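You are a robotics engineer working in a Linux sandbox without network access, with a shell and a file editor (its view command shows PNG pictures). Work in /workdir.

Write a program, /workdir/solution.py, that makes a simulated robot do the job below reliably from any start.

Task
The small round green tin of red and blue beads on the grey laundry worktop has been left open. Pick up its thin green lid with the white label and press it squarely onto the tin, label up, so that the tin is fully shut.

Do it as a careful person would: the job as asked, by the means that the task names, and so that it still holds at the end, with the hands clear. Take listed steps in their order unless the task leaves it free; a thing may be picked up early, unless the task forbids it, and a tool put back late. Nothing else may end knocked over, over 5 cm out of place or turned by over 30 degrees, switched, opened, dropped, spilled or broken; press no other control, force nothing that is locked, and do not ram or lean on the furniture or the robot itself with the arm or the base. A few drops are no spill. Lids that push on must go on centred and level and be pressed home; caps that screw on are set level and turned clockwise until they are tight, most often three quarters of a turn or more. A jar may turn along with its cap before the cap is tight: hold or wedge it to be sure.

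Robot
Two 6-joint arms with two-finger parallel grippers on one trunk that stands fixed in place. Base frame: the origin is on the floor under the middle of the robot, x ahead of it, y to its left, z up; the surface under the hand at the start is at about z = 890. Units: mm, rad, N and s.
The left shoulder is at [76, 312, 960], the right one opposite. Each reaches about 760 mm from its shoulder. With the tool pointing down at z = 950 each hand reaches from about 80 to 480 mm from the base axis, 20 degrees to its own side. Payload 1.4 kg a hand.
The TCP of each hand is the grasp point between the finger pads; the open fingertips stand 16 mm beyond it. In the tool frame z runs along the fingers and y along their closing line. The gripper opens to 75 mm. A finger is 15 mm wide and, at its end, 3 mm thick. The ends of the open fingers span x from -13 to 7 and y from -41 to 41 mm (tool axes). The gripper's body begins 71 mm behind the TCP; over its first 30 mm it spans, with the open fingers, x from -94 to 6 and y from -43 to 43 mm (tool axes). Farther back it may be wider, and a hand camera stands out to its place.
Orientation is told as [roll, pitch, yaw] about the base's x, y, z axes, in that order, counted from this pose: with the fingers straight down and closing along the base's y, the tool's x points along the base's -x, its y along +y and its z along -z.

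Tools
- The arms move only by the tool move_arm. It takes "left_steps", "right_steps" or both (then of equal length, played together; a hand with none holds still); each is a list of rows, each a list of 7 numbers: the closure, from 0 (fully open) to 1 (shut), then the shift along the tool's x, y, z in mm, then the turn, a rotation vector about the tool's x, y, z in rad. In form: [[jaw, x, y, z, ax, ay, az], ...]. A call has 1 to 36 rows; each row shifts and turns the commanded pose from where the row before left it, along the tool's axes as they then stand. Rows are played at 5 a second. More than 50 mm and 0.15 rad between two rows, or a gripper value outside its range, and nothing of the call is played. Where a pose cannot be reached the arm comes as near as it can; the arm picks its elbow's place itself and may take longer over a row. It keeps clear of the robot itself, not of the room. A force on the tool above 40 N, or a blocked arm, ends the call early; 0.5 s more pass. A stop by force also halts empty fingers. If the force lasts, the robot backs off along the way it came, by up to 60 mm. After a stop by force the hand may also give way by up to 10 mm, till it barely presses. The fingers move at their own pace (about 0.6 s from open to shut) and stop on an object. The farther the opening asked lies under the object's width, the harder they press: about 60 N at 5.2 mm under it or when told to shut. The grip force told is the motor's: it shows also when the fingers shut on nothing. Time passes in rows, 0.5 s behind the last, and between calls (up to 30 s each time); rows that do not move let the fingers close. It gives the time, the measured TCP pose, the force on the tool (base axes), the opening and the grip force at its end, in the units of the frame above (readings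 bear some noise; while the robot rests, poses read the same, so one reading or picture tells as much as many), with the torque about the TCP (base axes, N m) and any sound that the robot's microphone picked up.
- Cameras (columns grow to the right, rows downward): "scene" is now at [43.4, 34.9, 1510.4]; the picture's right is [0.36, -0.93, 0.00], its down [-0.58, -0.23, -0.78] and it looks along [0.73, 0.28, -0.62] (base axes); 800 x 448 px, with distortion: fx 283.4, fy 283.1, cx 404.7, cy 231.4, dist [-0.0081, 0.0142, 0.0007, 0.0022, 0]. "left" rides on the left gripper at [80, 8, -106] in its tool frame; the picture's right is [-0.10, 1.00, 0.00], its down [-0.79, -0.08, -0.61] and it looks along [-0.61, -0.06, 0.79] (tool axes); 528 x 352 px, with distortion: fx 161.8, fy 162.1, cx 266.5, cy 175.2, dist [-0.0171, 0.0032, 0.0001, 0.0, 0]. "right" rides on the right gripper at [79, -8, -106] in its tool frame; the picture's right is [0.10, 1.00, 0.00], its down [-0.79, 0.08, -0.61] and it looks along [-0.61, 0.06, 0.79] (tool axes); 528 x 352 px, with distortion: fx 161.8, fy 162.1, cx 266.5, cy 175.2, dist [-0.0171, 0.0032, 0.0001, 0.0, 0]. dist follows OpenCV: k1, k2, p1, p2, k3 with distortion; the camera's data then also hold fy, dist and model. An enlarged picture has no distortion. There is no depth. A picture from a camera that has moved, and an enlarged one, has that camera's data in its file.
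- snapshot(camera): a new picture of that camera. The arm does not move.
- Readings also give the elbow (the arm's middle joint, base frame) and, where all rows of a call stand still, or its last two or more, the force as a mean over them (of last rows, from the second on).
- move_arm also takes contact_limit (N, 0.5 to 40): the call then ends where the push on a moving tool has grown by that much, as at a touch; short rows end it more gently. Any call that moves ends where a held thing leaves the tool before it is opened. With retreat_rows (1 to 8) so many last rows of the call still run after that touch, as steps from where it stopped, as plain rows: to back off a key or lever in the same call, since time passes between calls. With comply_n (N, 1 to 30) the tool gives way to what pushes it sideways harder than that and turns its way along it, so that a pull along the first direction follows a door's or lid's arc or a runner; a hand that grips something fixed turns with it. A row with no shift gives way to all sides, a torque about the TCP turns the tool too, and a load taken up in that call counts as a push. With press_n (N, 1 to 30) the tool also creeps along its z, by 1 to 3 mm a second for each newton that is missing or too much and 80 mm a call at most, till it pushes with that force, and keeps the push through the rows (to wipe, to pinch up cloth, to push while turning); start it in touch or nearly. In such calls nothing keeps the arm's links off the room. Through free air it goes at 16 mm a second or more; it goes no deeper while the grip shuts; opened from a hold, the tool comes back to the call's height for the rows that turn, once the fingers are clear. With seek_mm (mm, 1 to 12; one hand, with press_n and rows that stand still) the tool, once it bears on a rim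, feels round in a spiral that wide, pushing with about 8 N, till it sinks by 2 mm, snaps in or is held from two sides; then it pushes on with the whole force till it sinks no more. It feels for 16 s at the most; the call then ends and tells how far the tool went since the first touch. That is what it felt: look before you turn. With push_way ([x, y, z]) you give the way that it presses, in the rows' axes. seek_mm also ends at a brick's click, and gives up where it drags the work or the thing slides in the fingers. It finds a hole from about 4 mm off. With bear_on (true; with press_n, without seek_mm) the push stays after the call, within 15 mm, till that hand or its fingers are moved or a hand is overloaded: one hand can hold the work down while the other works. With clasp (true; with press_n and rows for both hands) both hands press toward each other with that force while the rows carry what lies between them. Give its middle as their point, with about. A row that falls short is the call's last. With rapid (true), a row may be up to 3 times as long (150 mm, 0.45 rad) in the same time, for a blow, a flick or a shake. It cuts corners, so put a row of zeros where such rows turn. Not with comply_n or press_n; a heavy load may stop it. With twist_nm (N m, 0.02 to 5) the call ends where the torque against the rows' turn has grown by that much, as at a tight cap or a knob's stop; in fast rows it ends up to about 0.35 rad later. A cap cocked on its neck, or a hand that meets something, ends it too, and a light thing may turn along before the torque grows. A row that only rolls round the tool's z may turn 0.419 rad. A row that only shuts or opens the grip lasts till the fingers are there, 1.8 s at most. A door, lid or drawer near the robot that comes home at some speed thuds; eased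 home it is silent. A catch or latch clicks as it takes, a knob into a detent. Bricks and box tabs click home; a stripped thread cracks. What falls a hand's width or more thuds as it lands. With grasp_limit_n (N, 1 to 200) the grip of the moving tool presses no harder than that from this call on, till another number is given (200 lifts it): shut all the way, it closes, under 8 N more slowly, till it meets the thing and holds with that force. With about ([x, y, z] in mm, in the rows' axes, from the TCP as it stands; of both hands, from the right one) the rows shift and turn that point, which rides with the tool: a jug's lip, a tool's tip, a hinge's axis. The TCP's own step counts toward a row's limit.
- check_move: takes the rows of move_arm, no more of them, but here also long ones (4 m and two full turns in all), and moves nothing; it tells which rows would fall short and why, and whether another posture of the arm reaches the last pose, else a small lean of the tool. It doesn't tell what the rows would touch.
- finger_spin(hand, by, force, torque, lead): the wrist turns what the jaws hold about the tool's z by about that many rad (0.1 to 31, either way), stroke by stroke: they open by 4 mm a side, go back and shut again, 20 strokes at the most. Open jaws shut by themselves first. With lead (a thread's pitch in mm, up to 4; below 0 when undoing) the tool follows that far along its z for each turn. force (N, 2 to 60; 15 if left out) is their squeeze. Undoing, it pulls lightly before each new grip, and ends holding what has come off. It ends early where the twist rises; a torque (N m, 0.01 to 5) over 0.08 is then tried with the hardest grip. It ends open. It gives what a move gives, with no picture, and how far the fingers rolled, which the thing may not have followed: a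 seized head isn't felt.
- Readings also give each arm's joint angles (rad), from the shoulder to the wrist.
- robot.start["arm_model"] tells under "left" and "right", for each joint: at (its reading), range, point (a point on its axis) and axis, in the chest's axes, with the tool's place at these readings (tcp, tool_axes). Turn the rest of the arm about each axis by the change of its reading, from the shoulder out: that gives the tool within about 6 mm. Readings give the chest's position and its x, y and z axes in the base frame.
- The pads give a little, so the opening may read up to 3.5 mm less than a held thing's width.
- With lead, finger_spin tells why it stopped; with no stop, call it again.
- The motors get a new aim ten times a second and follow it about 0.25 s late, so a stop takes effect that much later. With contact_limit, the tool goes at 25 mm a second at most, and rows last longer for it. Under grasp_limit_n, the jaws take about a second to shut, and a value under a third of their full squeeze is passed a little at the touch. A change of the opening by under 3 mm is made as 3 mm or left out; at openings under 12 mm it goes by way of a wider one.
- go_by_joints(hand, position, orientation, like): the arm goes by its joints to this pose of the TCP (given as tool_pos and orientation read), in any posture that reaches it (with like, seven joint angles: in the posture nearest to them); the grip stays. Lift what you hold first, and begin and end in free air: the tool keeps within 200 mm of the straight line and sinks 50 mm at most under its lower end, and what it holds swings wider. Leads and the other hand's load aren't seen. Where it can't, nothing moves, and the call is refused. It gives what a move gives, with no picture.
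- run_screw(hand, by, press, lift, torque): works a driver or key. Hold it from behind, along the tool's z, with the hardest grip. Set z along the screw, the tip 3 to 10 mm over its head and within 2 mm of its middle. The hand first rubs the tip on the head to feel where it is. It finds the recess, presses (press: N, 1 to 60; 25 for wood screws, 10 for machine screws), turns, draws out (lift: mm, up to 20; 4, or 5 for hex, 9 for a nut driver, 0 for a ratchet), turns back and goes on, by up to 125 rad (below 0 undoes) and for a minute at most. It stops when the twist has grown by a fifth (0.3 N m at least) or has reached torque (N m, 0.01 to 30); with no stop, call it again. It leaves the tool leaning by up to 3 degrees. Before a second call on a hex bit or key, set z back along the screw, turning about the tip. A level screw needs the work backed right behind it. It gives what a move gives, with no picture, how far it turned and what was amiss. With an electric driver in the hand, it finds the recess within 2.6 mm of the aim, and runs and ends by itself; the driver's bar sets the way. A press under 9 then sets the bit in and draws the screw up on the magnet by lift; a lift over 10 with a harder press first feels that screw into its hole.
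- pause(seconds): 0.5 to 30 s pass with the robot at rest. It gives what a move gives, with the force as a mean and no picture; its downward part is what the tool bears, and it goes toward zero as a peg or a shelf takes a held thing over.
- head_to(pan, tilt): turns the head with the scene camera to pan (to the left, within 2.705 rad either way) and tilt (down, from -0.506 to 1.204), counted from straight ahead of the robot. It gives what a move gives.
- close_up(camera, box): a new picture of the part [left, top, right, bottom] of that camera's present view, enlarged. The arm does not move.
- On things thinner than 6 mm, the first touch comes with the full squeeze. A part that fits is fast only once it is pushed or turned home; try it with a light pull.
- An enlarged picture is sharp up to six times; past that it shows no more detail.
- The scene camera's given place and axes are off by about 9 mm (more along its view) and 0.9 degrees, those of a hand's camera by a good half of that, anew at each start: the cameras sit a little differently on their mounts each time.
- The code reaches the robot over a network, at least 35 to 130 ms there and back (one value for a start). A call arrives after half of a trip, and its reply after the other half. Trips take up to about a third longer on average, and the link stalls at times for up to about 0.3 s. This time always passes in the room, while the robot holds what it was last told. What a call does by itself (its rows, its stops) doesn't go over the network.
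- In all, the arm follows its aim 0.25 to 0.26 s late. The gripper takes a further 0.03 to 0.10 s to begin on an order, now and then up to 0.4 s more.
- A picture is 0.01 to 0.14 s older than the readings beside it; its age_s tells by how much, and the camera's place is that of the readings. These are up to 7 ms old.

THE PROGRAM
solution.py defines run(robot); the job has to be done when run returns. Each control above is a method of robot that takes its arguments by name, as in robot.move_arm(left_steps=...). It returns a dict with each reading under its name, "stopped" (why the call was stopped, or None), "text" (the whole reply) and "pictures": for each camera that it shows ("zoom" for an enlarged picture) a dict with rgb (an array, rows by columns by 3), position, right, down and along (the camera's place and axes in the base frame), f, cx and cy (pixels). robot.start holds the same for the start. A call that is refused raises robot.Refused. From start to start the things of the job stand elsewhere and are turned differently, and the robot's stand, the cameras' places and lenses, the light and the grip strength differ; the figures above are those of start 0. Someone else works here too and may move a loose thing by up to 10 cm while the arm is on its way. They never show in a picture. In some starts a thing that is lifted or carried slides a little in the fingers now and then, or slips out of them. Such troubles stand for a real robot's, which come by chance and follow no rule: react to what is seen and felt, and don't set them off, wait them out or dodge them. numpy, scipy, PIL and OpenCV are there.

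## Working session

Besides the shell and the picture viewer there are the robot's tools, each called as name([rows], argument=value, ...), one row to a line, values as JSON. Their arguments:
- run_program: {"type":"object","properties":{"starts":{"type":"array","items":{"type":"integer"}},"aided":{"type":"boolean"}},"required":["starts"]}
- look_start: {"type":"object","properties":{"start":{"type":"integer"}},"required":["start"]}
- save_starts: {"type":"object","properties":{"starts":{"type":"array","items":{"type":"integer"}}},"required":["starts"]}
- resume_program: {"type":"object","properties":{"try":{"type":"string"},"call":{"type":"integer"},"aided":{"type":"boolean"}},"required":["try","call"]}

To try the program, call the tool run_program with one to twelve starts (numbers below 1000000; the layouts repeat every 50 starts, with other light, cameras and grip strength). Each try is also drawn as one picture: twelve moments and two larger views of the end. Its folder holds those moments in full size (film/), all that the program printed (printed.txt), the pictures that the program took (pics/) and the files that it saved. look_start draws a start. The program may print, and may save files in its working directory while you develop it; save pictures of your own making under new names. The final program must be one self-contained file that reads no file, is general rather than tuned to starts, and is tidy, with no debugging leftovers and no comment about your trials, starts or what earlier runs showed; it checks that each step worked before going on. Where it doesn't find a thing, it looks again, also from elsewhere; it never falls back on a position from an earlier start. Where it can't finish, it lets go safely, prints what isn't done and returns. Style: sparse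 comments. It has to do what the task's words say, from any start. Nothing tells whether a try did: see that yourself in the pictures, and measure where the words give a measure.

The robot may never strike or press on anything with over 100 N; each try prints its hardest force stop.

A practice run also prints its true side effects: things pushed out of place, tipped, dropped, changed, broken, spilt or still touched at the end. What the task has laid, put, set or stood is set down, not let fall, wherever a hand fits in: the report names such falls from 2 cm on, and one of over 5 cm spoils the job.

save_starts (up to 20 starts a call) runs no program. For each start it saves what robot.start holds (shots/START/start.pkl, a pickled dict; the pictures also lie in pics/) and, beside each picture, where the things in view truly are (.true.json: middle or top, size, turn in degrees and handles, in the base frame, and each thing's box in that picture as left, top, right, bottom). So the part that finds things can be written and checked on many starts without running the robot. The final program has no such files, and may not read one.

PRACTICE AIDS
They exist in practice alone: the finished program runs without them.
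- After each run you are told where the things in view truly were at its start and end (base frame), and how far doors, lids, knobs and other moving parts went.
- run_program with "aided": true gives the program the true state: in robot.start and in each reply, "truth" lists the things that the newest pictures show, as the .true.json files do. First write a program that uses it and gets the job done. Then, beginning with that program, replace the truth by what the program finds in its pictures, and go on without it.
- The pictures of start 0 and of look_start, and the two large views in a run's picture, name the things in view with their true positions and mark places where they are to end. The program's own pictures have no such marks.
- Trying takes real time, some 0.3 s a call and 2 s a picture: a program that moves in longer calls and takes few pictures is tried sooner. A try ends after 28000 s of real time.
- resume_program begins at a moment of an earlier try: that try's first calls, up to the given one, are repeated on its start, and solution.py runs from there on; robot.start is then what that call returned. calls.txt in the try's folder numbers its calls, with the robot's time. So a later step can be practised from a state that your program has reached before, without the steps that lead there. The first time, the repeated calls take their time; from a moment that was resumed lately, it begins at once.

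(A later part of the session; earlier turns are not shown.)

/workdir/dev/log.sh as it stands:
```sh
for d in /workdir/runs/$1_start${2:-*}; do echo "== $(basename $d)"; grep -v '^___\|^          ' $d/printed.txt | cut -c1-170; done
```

run_program(starts=[4,6,8,3], aided=true)

```text
start 4: the program ran to its end; ended at 186 s after 154 calls; force stops 0; side effects: none; picture: runs/039_start4/film.png
truly, at the start (base frame, mm): small notions tin middle [628.0, 6.0, 899.0], turned 97.0 degrees; thimble middle [517.0, -200.0, 900.0], turned 90.0 degrees; sock middle [547.0, 395.0, 895.0], its own corners (two of the hem, then the upper outer ends) [[699.0, 513.0, 899.0], [497.0, 470.0, 892.0], [432.0, 232.0, 893.0], [511.0, 218.0, 894.0]], the middle of its top edge [576.0, 438.0, 892.0], 100% lying open; laundry capsule middle [795.0, -183.0, 898.0], turned 151.0 degrees; laundry capsule middle [793.0, -122.0, 899.0], turned 131.0 degrees; washing machine program dial middle [296.0, -95.0, 776.0], turned to -0.0 degrees (shut 0.0, open 315.0); notions tin lid middle [470.0, 70.0, 892.0], turned 90.0 degrees; laundry capsule middle [800.0, -57.0, 898.0], turned 111.0 degrees; laundry capsule middle [793.0, 0.0, 899.0], turned 90.0 degrees
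truly, at the end (base frame, mm): small notions tin middle [628.0, 6.0, 899.0], turned 95.0 degrees; thimble middle [517.0, -200.0, 900.0], turned 90.0 degrees; washing machine start button middle [304.0, -355.0, 760.0], slid to -0.0 (shut 0.0, open 2.0); washing machine power button middle [304.0, -250.0, 760.0], slid to -0.0 (shut 0.0, open 2.0); sock middle [547.0, 395.0, 895.0], its own corners (two of the hem, then the upper outer ends) [[699.0, 513.0, 899.0], [497.0, 470.0, 892.0], [432.0, 232.0, 893.0], [511.0, 218.0, 894.0]], the middle of its top edge [576.0, 438.0, 892.0], 100% lying open; washing machine program dial middle [296.0, -95.0, 776.0], turned to -0.0 degrees (shut 0.0, open 315.0)
truly, parts that move: washing machine program dial turns from 0 (shut) to 315 (open) degrees: -0 at the start, -0 to -0 on the way, -0 at the end; washing machine power button slides from 0 (shut) to 2 (open) mm: -0 at the start, -0 to -0 on the way, -0 at the end; washing machine start button slides from 0 (shut) to 2 (open) mm: -0 at the start, -0 to -0 on the way, -0 at the end; washing machine soap drawer slides from 0 (shut) to 200 (open) mm: 0 at the start, 0 to 0 on the way, 0 at the end; washer water valve turns from 0 (shut) to 90 (open) degrees: 0 at the start, 0 to 0 on the way, 0 at the end
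7
The lid has snapped home and the tin is shut.
                                                                                                                                                                                                                                                                                                                                                                                                                                                                                                                                                                                                                                                                                                                                                                                                                                                                                                                                                                                                                                                                                                                                                                                                                                                                                                                                                                                                                                                                                                                                                                                                                                                                                                                                                                                                                                                                                                                                                                                                                                                                                                                                                                                                                                                                                                                                                                                                                                                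                                                                                                  .

start 6: the program ran to its end; ended at 304 s after 176 calls; force stops 0; side effects: none; picture: runs/039_start6/film.png
truly, at the start (base frame, mm): small notions tin middle [649.0, 17.0, 899.0], turned 102.0 degrees; washing machine power button middle [354.0, -300.0, 760.0], slid to -0.0 (shut 0.0, open 2.0); washing machine start button middle [354.0, -405.0, 760.0], slid to -0.0 (shut 0.0, open 2.0); washing machine program dial middle [346.0, -145.0, 776.0], turned to -0.0 degrees (shut 0.0, open 315.0); thimble middle [567.0, -250.0, 900.0], turned 90.0 degrees; sock middle [597.0, 345.0, 895.0], its own corners (two of the hem, then the upper outer ends) [[749.0, 463.0, 899.0], [547.0, 420.0, 892.0], [482.0, 182.0, 893.0], [561.0, 168.0, 894.0]], the middle of its top edge [626.0, 388.0, 892.0], 100% lying open; washing machine soap drawer middle [437.0, 36.0, 770.0], slid to 0.0 (shut 0.0, open 200.0); notions tin lid middle [520.0, 20.0, 892.0], turned 90.0 degrees; right laundry door middle [377.0, 425.0, 476.0], turned to 0.0 degrees (shut 0.0, open 90.0)
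truly, at the end (base frame, mm): small notions tin middle [649.0, 17.0, 899.0], turned 102.0 degrees; washing machine power button middle [354.0, -300.0, 760.0], slid to -0.0 (shut 0.0, open 2.0); washing machine start button middle [354.0, -405.0, 760.0], slid to -0.0 (shut 0.0, open 2.0); washing machine program dial middle [346.0, -145.0, 776.0], turned to -0.0 degrees (shut 0.0, open 315.0); thimble middle [567.0, -250.0, 900.0], turned 90.0 degrees; sock middle [597.0, 345.0, 895.0], its own corners (two of the hem, then the upper outer ends) [[749.0, 463.0, 899.0], [547.0, 420.0, 892.0], [482.0, 182.0, 893.0], [561.0, 168.0, 894.0]], the middle of its top edge [626.0, 388.0, 892.0], 100% lying open; washing machine soap drawer middle [437.0, 36.0, 770.0], slid to 0.0 (shut 0.0, open 200.0)
truly, parts that move: washing machine power button slides from 0 (shut) to 2 (open) mm: -0 at the start, -0 to -0 on the way, -0 at the end; washing machine start button slides from 0 (shut) to 2 (open) mm: -0 at the start, -0 to -0 on the way, -0 at the end; washing machine program dial turns from 0 (shut) to 315 (open) degrees: -0 at the start, -0 to -0 on the way, -0 at the end; washing machine soap drawer slides from 0 (shut) to 200 (open) mm: 0 at the start, 0 to 0 on the way, 0 at the end; right laundry door turns from 0 (shut) to 90 (open) degrees: 0 at the start, 0 to 0 on the way, 0 at the end; washer water valve turns from 0 (shut) to 90 (open) degrees: 0 at the start, 0 to 0 on the way, 0 at the end
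: the lid could not be pressed home on the tin.
                                                                                                                                                                                                                                                                                                                                                                                                                                                                                                                                                                                                                                                                                                                                                                                                                                                                                                                                                                                                                                                                                                                                                                                                                                                                                                                                                                                                                                                                                                                                                                                                                                                                                                                                                                                                                                                                                                                                                                                                                                                                                                                                                                                                                                                                                                                                                                                                                                                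                                                                                                  .

start 8: the program ran to its end; ended at 204 s after 152 calls; force stops 0; side effects: none; picture: runs/039_start8/film.png
truly, at the start (base frame, mm): small notions tin middle [604.0, 41.0, 899.0], turned 58.0 degrees; washing machine start button middle [354.0, -355.0, 760.0], slid to -0.0 (shut 0.0, open 2.0); washing machine power button middle [354.0, -250.0, 760.0], slid to -0.0 (shut 0.0, open 2.0); washing machine program dial middle [346.0, -95.0, 776.0], turned to -0.0 degrees (shut 0.0, open 315.0); washing machine soap drawer middle [437.0, 86.0, 770.0], slid to 0.0 (shut 0.0, open 200.0); thimble middle [567.0, -200.0, 900.0], turned 90.0 degrees; sock middle [597.0, 395.0, 895.0], its own corners (two of the hem, then the upper outer ends) [[749.0, 513.0, 899.0], [547.0, 470.0, 892.0], [482.0, 232.0, 893.0], [561.0, 218.0, 894.0]], the middle of its top edge [626.0, 438.0, 892.0], 100% lying open; notions tin lid middle [520.0, 70.0, 892.0], turned 90.0 degrees; right laundry door middle [377.0, 475.0, 476.0], turned to 0.0 degrees (shut 0.0, open 90.0)
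truly, at the end (base frame, mm): small notions tin middle [602.0, 39.0, 899.0], turned 57.0 degrees; sock middle [597.0, 395.0, 895.0], its own corners (two of the hem, then the upper outer ends) [[749.0, 513.0, 899.0], [547.0, 470.0, 892.0], [482.0, 232.0, 893.0], [561.0, 218.0, 894.0]], the middle of its top edge [626.0, 438.0, 892.0], 100% lying open; thimble middle [567.0, -200.0, 900.0], turned 90.0 degrees; washing machine start button middle [354.0, -355.0, 760.0], slid to -0.0 (shut 0.0, open 2.0); washing machine power button middle [354.0, -250.0, 760.0], slid to -0.0 (shut 0.0, open 2.0); washing machine program dial middle [346.0, -95.0, 776.0], turned to -0.0 degrees (shut 0.0, open 315.0); washing machine soap drawer middle [437.0, 86.0, 770.0], slid to 0.0 (shut 0.0, open 200.0); notions tin lid middle [602.0, 39.0, 911.0], turned 79.0 degrees
truly, parts that move: washing machine start button slides from 0 (shut) to 2 (open) mm: -0 at the start, -0 to -0 on the way, -0 at the end; washing machine power button slides from 0 (shut) to 2 (open) mm: -0 at the start, -0 to -0 on the way, -0 at the end; washing machine program dial turns from 0 (shut) to 315 (open) degrees: -0 at the start, -0 to -0 on the way, -0 at the end; washing machine soap drawer slides from 0 (shut) to 200 (open) mm: 0 at the start, 0 to 0 on the way, 0 at the end; right laundry door turns from 0 (shut) to 90 (open) degrees: 0 at the start, 0 to 0 on the way, 0 at the end; washer water valve turns from 0 (shut) to 90 (open) degrees: 0 at the start, 0 to 0 on the way, 0 at the end
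8
The lid has snapped home and the tin is shut.
                                                                                                                                                                                                                                                                                                                                                                                                                                                                                                                                                                                                                                                                                                                                                                                                                                                                                                                                                                                                                                                                                                                                                                                                                                                                                                                                                                                                                                                                                                                                                                                                                                                                                                                                                                                                                                                                                                                                                                                                                                                                                                                                                                                                                                                                                                                                                                                                                                                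                                                                                                  .

start 3: the program ran to its end; ended at 155 s after 141 calls; force stops 0; side effects: none; picture: runs/039_start3/film.png
truly, at the start (base frame, mm): small notions tin middle [454.0, -51.0, 899.0], turned -153.0 degrees; thimble middle [517.0, -200.0, 900.0], turned 90.0 degrees; sock middle [547.0, 395.0, 895.0], its own corners (two of the hem, then the upper outer ends) [[699.0, 513.0, 899.0], [497.0, 470.0, 892.0], [432.0, 232.0, 893.0], [511.0, 218.0, 894.0]], the middle of its top edge [576.0, 438.0, 892.0], 100% lying open; notions tin lid middle [470.0, 70.0, 892.0], turned 90.0 degrees; washing machine power button middle [304.0, -250.0, 760.0], slid to -0.0 (shut 0.0, open 2.0); washing machine start button middle [304.0, -355.0, 760.0], slid to -0.0 (shut 0.0, open 2.0); washing machine soap drawer middle [387.0, 86.0, 770.0], slid to 0.0 (shut 0.0, open 200.0); laundry capsule middle [795.0, -183.0, 898.0], turned 151.0 degrees; laundry capsule middle [793.0, -122.0, 899.0], turned 131.0 degrees; washing machine program dial middle [296.0, -95.0, 776.0], turned to -0.0 degrees (shut 0.0, open 315.0); laundry capsule middle [800.0, -57.0, 898.0], turned 111.0 degrees; laundry capsule middle [793.0, 0.0, 899.0], turned 90.0 degrees
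truly, at the end (base frame, mm): small notions tin middle [453.0, -52.0, 899.0], turned -153.0 degrees; sock middle [547.0, 395.0, 895.0], its own corners (two of the hem, then the upper outer ends) [[699.0, 513.0, 899.0], [497.0, 470.0, 892.0], [432.0, 232.0, 893.0], [511.0, 218.0, 894.0]], the middle of its top edge [576.0, 438.0, 892.0], 100% lying open; thimble middle [517.0, -200.0, 900.0], turned 90.0 degrees; washing machine start button middle [304.0, -355.0, 760.0], slid to -0.0 (shut 0.0, open 2.0); washing machine power button middle [304.0, -250.0, 760.0], slid to -0.0 (shut 0.0, open 2.0); notions tin lid middle [453.0, -52.0, 911.0], turned 39.0 degrees; washing machine program dial middle [296.0, -95.0, 776.0], turned to -0.0 degrees (shut 0.0, open 315.0); washing machine soap drawer middle [387.0, 86.0, 770.0], slid to 0.0 (shut 0.0, open 200.0)
truly, parts that move: washing machine power button slides from 0 (shut) to 2 (open) mm: -0 at the start, -0 to -0 on the way, -0 at the end; washing machine start button slides from 0 (shut) to 2 (open) mm: -0 at the start, -0 to -0 on the way, -0 at the end; washing machine soap drawer slides from 0 (shut) to 200 (open) mm: 0 at the start, 0 to 0 on the way, 0 at the end; washing machine program dial turns from 0 (shut) to 315 (open) degrees: -0 at the start, -0 to -0 on the way, -0 at the end; washer water valve turns from 0 (shut) to 90 (open) degrees: 0 at the start, 0 to 0 on the way, 0 at the end
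9
The lid has snapped home and the tin is shut.
                                                                                                                                                                                                                                                                                                                                                                                                                                                                                                                                                                                                                                                                                                                                                                                                                                                                                                                                                                                                                                                                                                                                                                                                                                                                                                                                                                                                                                                                                                                                                                                                                                                                                                                                                                                                                                                                                                                                                                                                                                                                                                                                                                                                                                                                                                                                                                                                                                                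                                                                                                  .
```

```bash
cd /workdir/dev; for s in 4 6 8 3; do echo == $s; sh log.sh 039 $s | sed -n '/DROP/,$p' | grep -v 'hover\|down tip\|hold tip\|mount' | head -21 | cut -c1-110; done; python - <<'E'
import cv2,numpy as np,glob
ims=[]
for f in sorted(glob.glob('/workdir/runs/039_start4/pics/*zoom.png'))[-2:]: ims.append(cv2.imread(f))
cv2.imwrite('../pics/a.png',np.hstack([i[::-1,::-1] for i in ims]))
E
```

```text
== 4
DROP (18, 0)
Starting over: test drop.
  scene lid [643.  -4. 895.] 1.0 0.94
  scene tin [602. -14. 908.] 0.0 0.72
  plan right [52.  0.] lid [654.  16. 912.] tin [631.   6. 907.]
Starting over: the lid is not between the fingers.
  scene lid [643.  -4. 895.] 1.0 0.94
  scene tin [602. -14. 908.] 0.0 0.73
  plan right [52.  0.] lid [653.  17. 912.] tin [630.   8. 907.]
   lean 0.0 pitch 51.7 tin [630.   8. 909.]
    landed [-0.5 -0.5 -1.7] 0.57 TRUE [-1.4 -0.4 -1.5]
   # 172.9 heard: snap
      press 17 lead [ 0.    0.13  0.09  0.29 -0.   -0.  ] dq [-1 -4 15  2  1 -2] True
   seated? along 1.7 side 0.0 w -0.2 tilt 0.3 0.77
The lid has snapped home and the tin is shut.
== 6
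DROP (0, 30)
Starting over: test drop.
  scene lid [664.  73. 905.] 19.0 0.91
  scene tin [637.  25. 908.] 1.0 0.92
  shove [668.  47. 905.] [ 0.93 -0.37  0.  ] tin [639.   0. 910.] 51.0
   tin shift [ 4. 10.  8.]
   beside lid [ 1.  0. -0.] [-7.4  2.6  2.3]
   shoved [ 1. -0.  1.] [-9.6  4.2  1.4]
  scene lid [722.  52. 895.] 1.0 0.86
  scene tin [637.  25. 908.] 0.0 0.92
Starting over: the lid is out of the left arm's reach.
  scene lid [722.  52. 895.] 1.0 0.87
  scene tin [637.  25. 908.] 0.0 0.91
Starting over: the lid is out of reach.
  scene lid [722.  52. 895.] 1.0 0.87
  scene tin [637.  25. 908.] 0.0 0.92
Starting over: the lid is out of the left arm's reach.
  scene lid [722.  52. 895.] 1.0 0.86
  scene tin [637.  25. 908.] 0.0 0.92
Starting over: the lid is out of reach.
  scene lid [722.  52. 895.] 1.0 0.86
== 8
DROP (35, 20)
Starting over: test drop.
  scene lid [687.  39. 904.] 18.0 0.95
  scene tin [629.  36. 909.] 1.0 0.9
  shove [658.  38. 904.] [ 0.22 -0.98  0.  ] tin [600.  36. 908.] 49.0
   tin shift [5. 9. 4.]
   beside lid [-0. -1. -1.] [-6.   1.9  1.7]
   shoved [ 2.  5. -0.] [-8.9  5.8  0.5]
  scene lid [679. -19. 896.] 1.0 0.91
  scene tin [629.  36. 909.] 1.0 0.91
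  plan right [49. 10.] lid [650.  -5. 894.] tin [601.  46. 907.]
   lean 0.0 pitch 49.1 tin [607.  40. 909.]
    landed [ 0.5 -0.  -2.1] 0.64 TRUE [ 0.   0.  -2.5]
      press 17 lead [ 0.    0.13  0.09  0.27 -0.01  0.  ] dq [  0  -3  18 -15  -1   4] False
   # 190.3 heard: snap
      press 22 lead [-0.    0.17  0.11  0.32 -0.01  0.  ] dq [ 1 -1 10  1  0  4] True
   seated? along 1.4 side 0.1 w -0.3 tilt 0.4 0.8
The lid has snapped home and the tin is shut.
== 3
DROP (0, -36)
Starting over: test drop.
  scene tin [449. -50. 908.] 1.0 0.84
  scene lid [474. -91. 906.] 22.0 0.94
  shove [ 479. -103.  915.] [-0.75 -0.66  0.  ] tin [454. -63. 915.] 35.0
   tin shift [ 2.  4. -0.]
   beside lid [-1.  0.  2.] [ 1.1 -1.1  5.2]
   shoved [30. 17.  2.] [5.9 1.  4.4]
  scene tin [449. -51. 908.] 0.0 0.9
  scene lid [ 451. -118.  895.] 1.0 0.87
  plan right [28. 40.] lid [ 455. -109.  898.] tin [451. -43. 911.]
   lean 0.0 pitch 28.3 tin [454. -45. 916.]
    landed [ 0.1  0.1 -1. ] 0.85 TRUE [ 0.5  0.8 -1.5]
      press 17 lead [ 0.    0.1   0.07  0.16 -0.    0.  ] dq [ 0  4 -4  3 -4  1] False
   # 143.2 heard: snap
      press 22 lead [ 0.    0.12  0.09  0.2  -0.    0.  ] dq [-1  7 -5  3 -2 -2] True
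   seated? along -0.2 side -0.0 w 0.1 tilt 0.4 0.9
The lid has snapped home and the tin is shut.
```

View /workdir/pics/a.png

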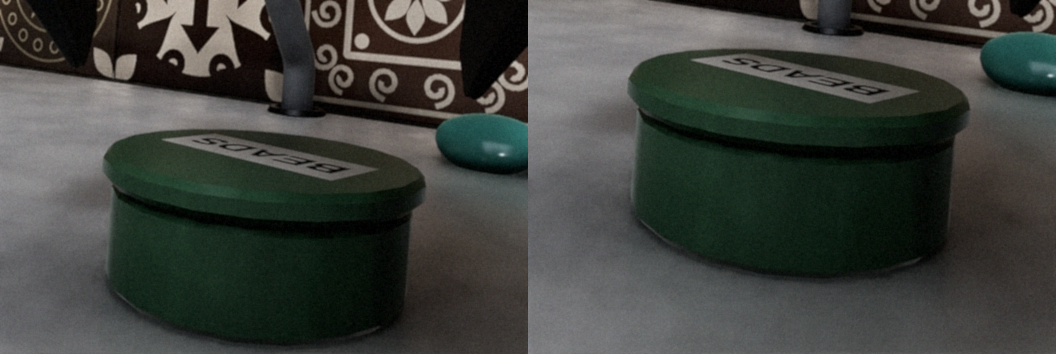

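```bash
cd /workdir/dev; ls; cat mk.sh; wc -l p1_vision.py p2_arm.py p3_job.py; cat p3_job.py
```

```text
__pycache__
an1.py
an10.py
an11.py
an12.py
an13.py
an14.py
an15.py
an16.py
an17.py
an18.py
an19.py
an2.py
an20.py
an21.py
an22.py
an23.py
an24.py
an3.py
an4.py
an5.py
an6.py
an7.py
an8.py
an9.py
brief.sh
draw.py
ds.py
ft1.py
ft2.py
kin0.py
lib.py
lib0.py
log.sh
mk.sh
mont.py
off.py
old
p1_vision.bak33
p1_vision.py
p2_arm.bak31
p2_arm.py
p3_job.bak33
p3_job.py
sd.py
show.py
sol16.py
sp.py
vis0.py
x1.py
x10.py
x11.py
x2.py
x3.py
x4.py
x5.py
x6.py
x7.py
x8.py
x9.py
xc.py
z1.py
cd /workdir/dev; cat "$@" > ../solution.py
  320 p1_vision.py
  390 p2_arm.py
  468 p3_job.py
 1178 total


# ---------------------------------------------------------------- the job

GRIP_N = 35
CARRY = 36.0
DRAW = 40.0
HEAD_POSES = ((0.0, 0.85), (0.5, 0.8), (-0.5, 0.8), (0.0, 0.55))
VIEWPOINTS = ((90, 0, 85), (70, 25, 70), (120, -40, 70), (100, 60, 110), (150, 0, 130))


def pitches(first, last, step=1):
    return np.radians(np.arange(first, last + 0.1, step))


def apart(a, b):
    return np.hypot(*(a - b)[:2])


def leans(lid):
    return angle(lid.R[:, 2], UP) > 0.18


def beneath(lid):
    """Where the tin is if the lid sits on it."""
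    return Pose(lid.R, lid.p - (LID_H + 0.5) * lid.R[:, 2])


def seated(lid, tin, eye):
    """Whether the lid sits squarely on the tin. Depth is the least certain, so it counts least."""
    miss, ray = tin.p - beneath(lid).p, unit(tin.p - eye)
    print("   seated? along", round(miss @ ray, 1), "side", round(miss @ unit(np.cross(UP, ray)), 1), "w", round(miss @ np.cross(ray, unit(np.cross(UP, ray))), 1), "tilt", np.degrees(angle(lid.R[:, 2], tin.R[:, 2])).round(1), round(find.share, 2))  # dbg
    return (abs(miss @ ray) < 6 and np.linalg.norm(np.cross(miss, ray)) < 1.8
            and angle(lid.R[:, 2], tin.R[:, 2]) < 0.07)


def least_pitch(arm, point, yaw, most=52):
    """The steepest hand that reaches the point with its elbow still bent, or None."""
    for pitch in pitches(28, most):
        q = arm.joints_for(tips_at(point, pitch, yaw))
        if q is not None and q[2] > np.interp(pitch, [0.6, 0.85, 0.91], [0.78, 0.66, 0.6]):
            return pitch
    return None


def crowding(lid, tin, pitch, yaw):
    """By how much the tin stands in the way of the fingers, or of the camera and its view."""
    ahead, aside, _ = turn(-UP * yaw) @ (tin.p - lid.p)
    if np.hypot(ahead, aside) < LID_R:
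        return 0.0
    fingers = np.hypot(ahead - np.clip(ahead, -25, 12), abs(aside) - 38) - TIN_R
    behind = np.hypot(ahead - np.clip(ahead, -150 if pitch > 0.63 else -80, -60), aside) - TIN_R
    return 3 * max(0, 16 - fingers) + (2 if pitch > 0.63 else 0.4) * max(0, 36 - behind)


def plan(arm, lid, tin):
    """Cost, pitch and yaw of the arm's best grasp of the lid. The same pitch has to reach the tin."""
    at_tin = least_pitch(arm, tin.p, arm.bearing(tin.p), 55)
    options = [(1000 + arm.distance(lid.p), None, None)]
    for swing in np.radians(np.arange(-40, 41, 10)):
        yaw = arm.bearing(lid.p) + swing
        at_lid = least_pitch(arm, lid.p, yaw)
        if at_lid is not None:
            pitch = max(at_lid, at_tin or 0.6)
            cost = 100 * pitch + 20 * abs(swing) + crowding(lid, tin, pitch, yaw) + 200 * (at_tin is None)
            options.append((cost + 0.02 * arm.distance(tin.p), min(pitch, max(at_lid, 0.84)), yaw))
    return min(options, key=lambda option: option[0])


class Job:
    def __init__(self, robot):
        self.link = Link(robot)
        self.arms = [Arm(self.link, side) for side in ("left", "right")]
        self.arm = None
        self.scene = None
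        self.tin = None
        self.origin = None
        self.held = None
        self.stiff = self.drawn = self.fumbled = False

    def spot_from_head(self, kinds):
        """Rough places of the things, from the scene camera."""
        found = {}
        for pan, tilt in HEAD_POSES:
            self.link.call("head_to", pan=pan, tilt=tilt)
            view = self.link.picture("scene")
            if not self.held:
                self.scene = view if (pan, tilt) == HEAD_POSES[0] else self.scene
            for kind in set(kinds) - set(found):
                top = TABLE_Z + (LID_H if kind == "lid" else TIN_H)
                for outline in OUTLINES[kind](view)[:4]:
                    point = view.at_height(view.ray((outline.min(0) + outline.max(0)) / 2), top)
                    if min(arm.distance(point) for arm in self.arms) > 800:
                        continue
                    zoom = self.link.picture("scene", box_around(outline, 3.0, view.size))
                    seen = find(zoom, kind, zoom.camera.R.T @ UP)
                    if seen:
                        R = zoom.camera.R @ seen.R
                        found[kind] = Pose(R, zoom.at_height(seen.p, top + LID_R * np.hypot(*R[:2, 2])))
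                    elif len(OUTLINES[kind](zoom)) == 1:
                        found[kind] = Pose(np.eye(3), point)
                    if kind in found:
                        print("  scene", kind, found[kind].p.round(), np.degrees(angle(found[kind].R[:, 2], UP)).round(), round(find.share, 2))  # dbg
                        break
            if len(found) == len(kinds):
                break
        return [found.get(kind) for kind in kinds]

    def survey(self):
        """Rough places of the lid and the tin; a tin that doesn't show may be under the lid."""
        lid, tin = self.spot_from_head(("lid", "tin"))
        for arm in self.arms:
            if not (lid and tin):
                self.park(arm)
                lid, tin = lid or arm.search("lid"), tin or arm.search("tin")
        if not (lid and tin):
            again = self.spot_from_head(("lid", "tin"))
            lid, tin = lid or again[0], tin or again[1]
        if not lid:
            raise Trouble("the lid, label up, is nowhere to be seen")
        return lid, tin or beneath(lid)

    def nearest_arm(self):
        return min(self.arms, key=lambda arm: arm.distance(self.tin.p))

    def rise(self, arm):
        arm.lift(TABLE_Z + 100 - arm.pose().p[2])

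    def park(self, arm):
        self.rise(arm)
        yaw = 0.1 if arm.side == "left" else -0.1
        point = arm.points[0] + 300 * heading(yaw)
        arm.go(tips_at(np.r_[point[:2], TABLE_Z + 150], 0.3, yaw), within=30, speed=35)

    def inspect(self, lid, tin):
        """Measure both things with the hand's camera, and the camera by the fingertips."""
        arm = self.arm
        self.rise(arm)
        yaw, seen = arm.bearing(lid.p), None
        for k, (back, aside, height) in enumerate(VIEWPOINTS):
            back += max(0, arm.distance(lid.p) - 530)
            point = lid.p + turn(UP * yaw) @ [-back, aside, height]
            arm.go(tips_at(point, 0.25, yaw), within=15, rounds=1, speed=35)
            if not arm.calibrated:
                arm.calibrate()
            if arm.calibrated or k >= 3:
                seen = arm.search("lid")
                if seen:
                    seen, = arm.level_by(seen)
                    self.tin = arm.search("tin", seen) or arm.look("tin", beneath(seen), seen)
                    if self.tin:
                        return seen
                elif leans(lid):
                    # A lid that slopes away hides its label from the low camera, but it rests on the tin.
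                    self.tin = arm.search("tin")
                    if self.tin and apart(self.tin.p, tin.p) < 40:
                        return Pose(lid.R, lid.p + self.tin.p - tin.p)
        if not seen:
            raise Trouble("the hand's camera doesn't find the lid")
        self.tin = self.spot_from_head(("tin",))[0] or beneath(seen)
        return seen

    def reach_for(self, lid):
        """Bring the open fingertips just above the lid's sides."""
        arm = self.arm
        planned = None
        for k in range(18):
            if planned is None:
                _, pitch, yaw = plan(arm, lid, self.tin)
                if pitch is None:
                    raise Trouble(f"the lid is out of the {arm.side} arm's reach")
                print("  plan", arm.side, np.degrees([pitch, yaw - arm.bearing(lid.p)]).round(), "lid", lid.p.round(), "tin", self.tin.p.round())  # dbg
                planned = lid.p
                arm.go(tips_at(lid.p - 10 * heading(yaw), pitch - 0.04, yaw), CARRY + 4, speed=25)
            lid = arm.look("lid", lid) or arm.search("lid")
            if not lid:
                raise Trouble("the lid went out of sight")
            lid, = arm.level_by(lid)
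            if apart(lid.p, planned) > 25:
                arm.lift(lid.p[2] + CARRY - apply(arm.pose(), TIP)[2])
                self.tin, planned = arm.search("tin") or self.tin, None
                continue
            goal = tips_at(lid.p - (LID_H - 0.5) * UP, pitch, yaw)
            if arm.hover(goal, TIP, 15, CARRY + 4, 1.5 + 0.1 * k):
                return lid
        raise Trouble("the fingers could not be lined up with the lid")

    def pick(self, lid):
        arm = self.arm
        lid = self.reach_for(lid)
        arm.grip(0.11)
        depth = (lid.p - apply(arm.pose(), TIP))[2]
        command = arm.sink(TIP, 2 - depth)
        for _ in range(7):
            expected, lid = lid, arm.look("lid", lid)
            if not lid or apart(lid.p, expected.p) > 8:
                raise Trouble("the lid is not between the fingers")
            before, depth = depth, (lid.p - apply(arm.pose(), TIP)) @ lid.R[:, 2]
            print("   down", self.where(lid), "F", arm.read("wrist_force"))  # dbg
            if depth > LID_H - 0.5 or LID_H - 2.2 < depth < before + 0.2:
                break
            command = command + 0.006 * SHOULDER
            arm.glide(command, 8)
        self.origin = lid.p
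        self.held = chain(inverse(arm.pose()), lid)
        arm.grip(1.0, grasp_limit_n=GRIP_N)
        self.check_hold()
        self.lift_to_carry()
        self.check_hold()

    def draw_tin(self):
        """Slide the tin a little nearer, where the hand can stand steeper over it and press harder."""
        arm = self.arm
        for k in range(8):
            yaw = arm.bearing(self.tin.p)
            grasps = (tips_at(self.tin.p - 4 * UP - short * heading(yaw), pitch, yaw)
                      for short in (0, 4, 8) for pitch in pitches(36, 56, 2))
            goal = next((grasp for grasp in grasps if arm.joints_for(grasp) is not None), None)
            if not goal:
                raise Trouble("the tin is out of reach")
            gap = apply(goal, TIP) - apply(arm.pose(), TIP)
            print("   draw", (turn(-UP * yaw) @ gap).round(1), np.degrees([angle(goal.R[:, 2], -UP), angle(arm.pose().R[:, 2], -UP)]).round(1), round(find.share, 2), self.tin.p.round())  # dbg
            if k > 1 and np.linalg.norm(gap[:2]) < 4:
                break
            arm.go(goal, 20 if k else CARRY, within=2, rounds=1)
            tin = arm.look("tin", self.tin) or arm.search("tin")
            if not tin:
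                raise Trouble("the tin went out of sight")
            self.tin, = arm.level_by(tin)
        else:
            raise Trouble("the fingers could not be lined up with the tin")
        arm.sink(TIP, -gap[2])
        arm.grip(1.0, grasp_limit_n=15)
        start = arm.pose()
        print("   tin held", arm.read("grip_width"), (apply(start, TIP) - self.tin.p).round(1))  # dbg
        if abs(arm.read("grip_width") - 2 * TIN_R) < 8:
            self.drawn = True
            with suppress(Trouble):
                arm.go(Pose(start.R, start.p - DRAW * heading(yaw)), rounds=1, speed=8)
            print("   drawn", (arm.pose().p - start.p).round(1))  # dbg
            arm.sink(TIP, arm.pose().p[2] - start.p[2] + 2)
        self.let_go()

    def shove_lid(self, lid):
        """Push the lid past the tin with shut fingers, to where it lies flat and free."""
        arm = self.arm
        origin = np.r_[lid.p[:2], self.tin.p[2] - TIN_H]
        yaw, away = arm.bearing(origin), unit((origin - self.tin.p) * [1, 1, 0])
        cost = self.spot_cost(origin)
        for way in sorted((turn(UP * swing) @ away for swing in (1.4, -1.4)), key=lambda way: cost(origin + 60 * way)):
            ends = origin + np.outer([-58, 28], way)
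            pitch = least_pitch(arm, max(ends, key=arm.distance), yaw)
            if pitch is not None:
                break
        else:
            raise Trouble("the lid is out of reach")
        print("  shove", lid.p.round(), way.round(2), "tin", self.tin.p.round(), np.degrees(pitch).round())  # dbg
        arm.go(tips_at(ends[0], pitch - 0.04, yaw), CARRY + 10)
        tin = arm.look("tin", self.tin, lid) or arm.search("tin")
        if tin and apart(tin.p, self.tin.p) < 25:
            print("   tin shift", (tin.p - self.tin.p).round())  # dbg
            ends += arm.level_by(tin)[0].p - self.tin.p
        arm.grip(0.9)
        arm.go(tips_at(ends[0], pitch, yaw), 25, within=3)
        command = arm.sink(TIP, apply(arm.pose(), TIP)[2] - ends[0][2] + 8)
        print("   beside lid", (apply(arm.pose(), TIP) - ends[0]).round(), arm.read("wrist_force"))  # dbg
        start, end = (arm.solve(arm.as_read(tips_at(point, pitch, yaw)))[0] for point in ends)
        arm.glide(command + end - start, 8)
        print("   shoved", (apply(arm.pose(), TIP) - ends[1]).round(), arm.read("wrist_force"))  # dbg
        arm.lift(30)

    def where(self, lid):  # dbg
        tool = self.arm.pose(); M = turn(-UP * np.arctan2(-tool.R[0, 1], tool.R[1, 1]))  # dbg
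        return f"tip-lid {(M @ (apply(tool, TIP) - lid.p)).round(1)} n {np.degrees(M @ lid.R[:, 2])[:2].round(1)} z {lid.p[2]:.1f} sh {find.share:.2f} w {self.arm.read('grip_width')} {self.arm.read('grasp_force')}"  # dbg

    def holding(self):
        return self.arm.jaw == 1 and abs(self.arm.read("grip_width") - 2 * LID_R) < 12

    def check_hold(self, view=None):
        """Measure how the lid sits in the fingers."""
        arm = self.arm
        if not self.holding():
            raise Trouble("the lid is not in the fingers")
        near = self.held_lid()
        lid = (view and arm.measure(view, "lid", near)) or arm.look("lid", near)
        if not lid:
            raise Trouble("the held lid can't be seen")
        held = chain(inverse(arm.pose()), lid)
        if view is None or np.linalg.norm(held.p - self.held.p) > 0.5: print("   hold", self.where(lid))  # dbg
        self.held = held
        tip = apply(inverse(self.held), TIP)
        if np.linalg.norm(tip[:2]) > 11 or tip[2] > -2.2:
            raise Trouble("the lid sits badly in the fingers")
        return lid

    def held_lid(self):
        return chain(self.arm.pose(), self.held)

    def lid_at(self, point):
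        """The tool's pose that holds the lid's top at the point: level, or nearly so at the end of the reach."""
        normal, yaw = self.held.R[:, 2], self.arm.bearing(point)
        flat = leaning(np.arctan2(-normal[0], -normal[2]), yaw)
        flat = aligning(flat @ normal, UP) @ flat
        for lean in pitches(0, 7, 0.5):
            R = turn(np.cross(heading(yaw), UP) * lean) @ flat
            pose = Pose(R, point - R @ self.held.p)
            q = self.arm.joints_for(pose)
            if q is not None and q[2] > STRAIGHTEST + 0.05:
                break
        return pose

    def lift_to_carry(self):
        """Raise the lid above the tin and whatever else stands about, and no higher."""
        self.arm.lift(self.tin.p[2] - TIN_H + CARRY + LID_H - self.held_lid().p[2])

    def carry_to(self, point, **options):
        self.lift_to_carry()
        self.arm.go(self.lid_at(np.r_[point[:2], self.tin.p[2] + LID_H]), CARRY - TIN_H, **options)

    def see_both(self):
        """Measure the held lid and the tin below it; a tin that has been moved is sought anew."""
        arm = self.arm
        for away in (None, (0, 0), (-50, 50), (-50, -50)):
            if away:
                self.carry_to(self.tin.p + turn(UP * arm.bearing(self.tin.p)) @ (*away, 0))
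            view = arm.view_of(lid=self.held_lid(), tin=self.tin)
            lid = self.check_hold(view)
            tin = (arm.measure(view, "tin", self.tin, lid) or arm.measure(view, "tin", beneath(lid), lid)
                   or arm.search("tin", lid))
            if tin:
                return arm.level_by(tin)[0]
            print("   tin not seen", round(find.share, 2))  # dbg
        raise Trouble("the tin went out of sight")

    def align(self, ahead):
        """Bring the lid just above the tin, so that it will come down centred, unless it is on it already."""
        arm = self.arm
        for k in range(24):
            tin = self.see_both()
            if self.link.snapped or np.linalg.norm(tin.p - beneath(self.held_lid()).p) < 3.5:
                print("   on already", (tin.p - beneath(self.held_lid()).p).round(1), self.link.true(arm.bearing(tin.p)))  # dbg
                return
            self.tin = tin
            goal = self.lid_at(tin.p + (LID_H + 2) * UP + ahead * heading(arm.bearing(tin.p)))
            if arm.hover(goal, self.held.p, 15, CARRY - TIN_H - 2, 1.0 + 0.07 * k):
                print("   lean", np.degrees(angle(goal.R @ self.held.R[:, 2], UP)).round(1), "pitch", np.degrees(angle(goal.R[:, 2], -UP)).round(1), "tin", self.tin.p.round())  # dbg
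                return
        raise Trouble("the lid could not be lined up with the tin")

    def sits_on_tin(self, lid):
        tin = self.arm.look("tin", beneath(lid), lid)
        if not tin: print("   seated? no tin", round(find.share, 2))  # dbg
        return bool(tin) and seated(lid, tin, self.arm.camera().p)

    def lower_onto(self, z):
        self.arm.sink(self.held.p, self.held_lid().p[2] - LID_H - z + 2)
        self.arm.rest()

    def let_go(self):
        self.arm.grip(0.0)
        self.held = None
        self.arm.lift(22)

    def put_on(self):
        """Set the lid on the tin and press it till it snaps home; true if it is then seen to sit there."""
        arm = self.arm
        self.carry_to(self.tin.p)
        for k, ahead in enumerate((0, 0, 0, -1.5, 1.5)):
            self.align(ahead)
            self.lower_onto(self.tin.p[2])
            lid = self.check_hold()
            tin = arm.look("tin", beneath(lid), lid)
            centred = bool(tin) and apart(tin.p, lid.p) < 3
            print("    landed", tin and (turn(-UP * arm.bearing(self.tin.p)) @ (tin.p - beneath(lid).p)).round(1), round(find.share, 2), self.link.true(arm.bearing(self.tin.p)))  # dbg
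            if (centred or k > 0 or self.link.snapped) and arm.press(self.held.p):
                lid = self.held_lid()
                self.let_go()
                lid = arm.look("lid", lid)
                return bool(lid) and self.sits_on_tin(lid)
            arm.lift(15)
        self.stiff = True
        raise Trouble("the lid did not snap home")

    def spot_cost(self, origin):
        """Rates spots for the lid: bare ones are best, close to the hand that is nearest the tin."""
        taker, scene = self.nearest_arm(), self.scene

        def patch(point, radius):
            return filled(scene, scene.project(apply(inverse(scene.camera), point + ring(radius, 0))))

        edges = np.hypot(*np.gradient(cv2.GaussianBlur(np.log(scene.light + 0.1), (0, 0), 1.0)))
        edges[patch(origin, 65) | patch(self.tin.p, 65)] = 0
        return lambda spot: (max(taker.distance(spot), 560) + 0.2 * apart(spot, origin)
                             + 4 * max(0, 120 - apart(spot, self.tin.p))
                             + 3000 * edges[patch(spot, 60)].max(initial=0.04))

    def set_down(self):
        """Lay the lid back on the worktop or, if it clings to the tin, leave it there."""
        table = self.tin.p[2] - TIN_H
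        if self.held_lid().p[2] > table + LID_H + 8:
            self.lift_to_carry()
            if self.link.snapped or self.sits_on_tin(self.held_lid()):
                self.lower_onto(self.tin.p[2])
            else:
                spots = [self.origin + (x, y, 0) for x in range(-90, 1, 30) for y in range(-120, 121, 30)]
                spots = [spot for spot in spots if self.arm.joints_for(self.lid_at(spot + TIN_H * UP)) is not None]
                spot = min(spots, key=self.spot_cost(self.origin), default=self.origin)
                print("  set down at", spot.round())  # dbg
                self.carry_to(spot)
                self.arm.go(self.lid_at(np.r_[spot[:2], table + LID_H]), 12, within=4)
                self.lower_onto(table - 5)
        self.let_go()

    def clear(self):
        """Put down what the hand holds and take it out of the way."""
        for _ in range(3):
            try:
                if self.arm and self.holding():
                    self.set_down()
                if self.arm:
                    self.rise(self.arm)
                    self.arm.grip(0.0)
                    self.park(self.arm)
                self.arm = self.held = None
                return
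            except Trouble as trouble:
                print(f"While clearing away: {trouble}.")

    def attempt(self):
        """One go at the whole job; true if the tin is then shut."""
        lid, tin = self.survey()
        self.arm = min(self.arms, key=lambda arm: plan(arm, lid, tin)[0])
        lid = self.inspect(lid, tin)
        if self.link.snapped and self.sits_on_tin(lid):
            return True
        nearest = self.nearest_arm()
        if not (self.drawn or leans(lid)) and nearest.distance(self.tin.p) > (560 if self.stiff else 660):
            if nearest is not self.arm:
                self.park(self.arm)
                self.arm = nearest
                self.inspect(lid, self.tin)
            self.draw_tin()
        elif leans(lid) or LID_R < apart(lid.p, self.tin.p) < (90 if self.fumbled else 66):
            self.fumbled = False
            self.shove_lid(lid)
        else:
            self.fumbled = True
            self.pick(lid)
            self.fumbled = False
            return self.put_on()
        return False


def run(robot):
    job = Job(robot)
    for _ in range(9):
        try:
            shut = job.attempt()
        except Trouble as trouble:
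            shut = False
            print(f"Starting over: {trouble}.")
        job.clear()
        if shut:
            print("The lid has snapped home and the tin is shut.")
            print(" " * 2450 + ".")  # dbg
            return
    print("Not done: the lid could not be pressed home on the tin.")
    print(" " * 2450 + ".")  # dbg
```

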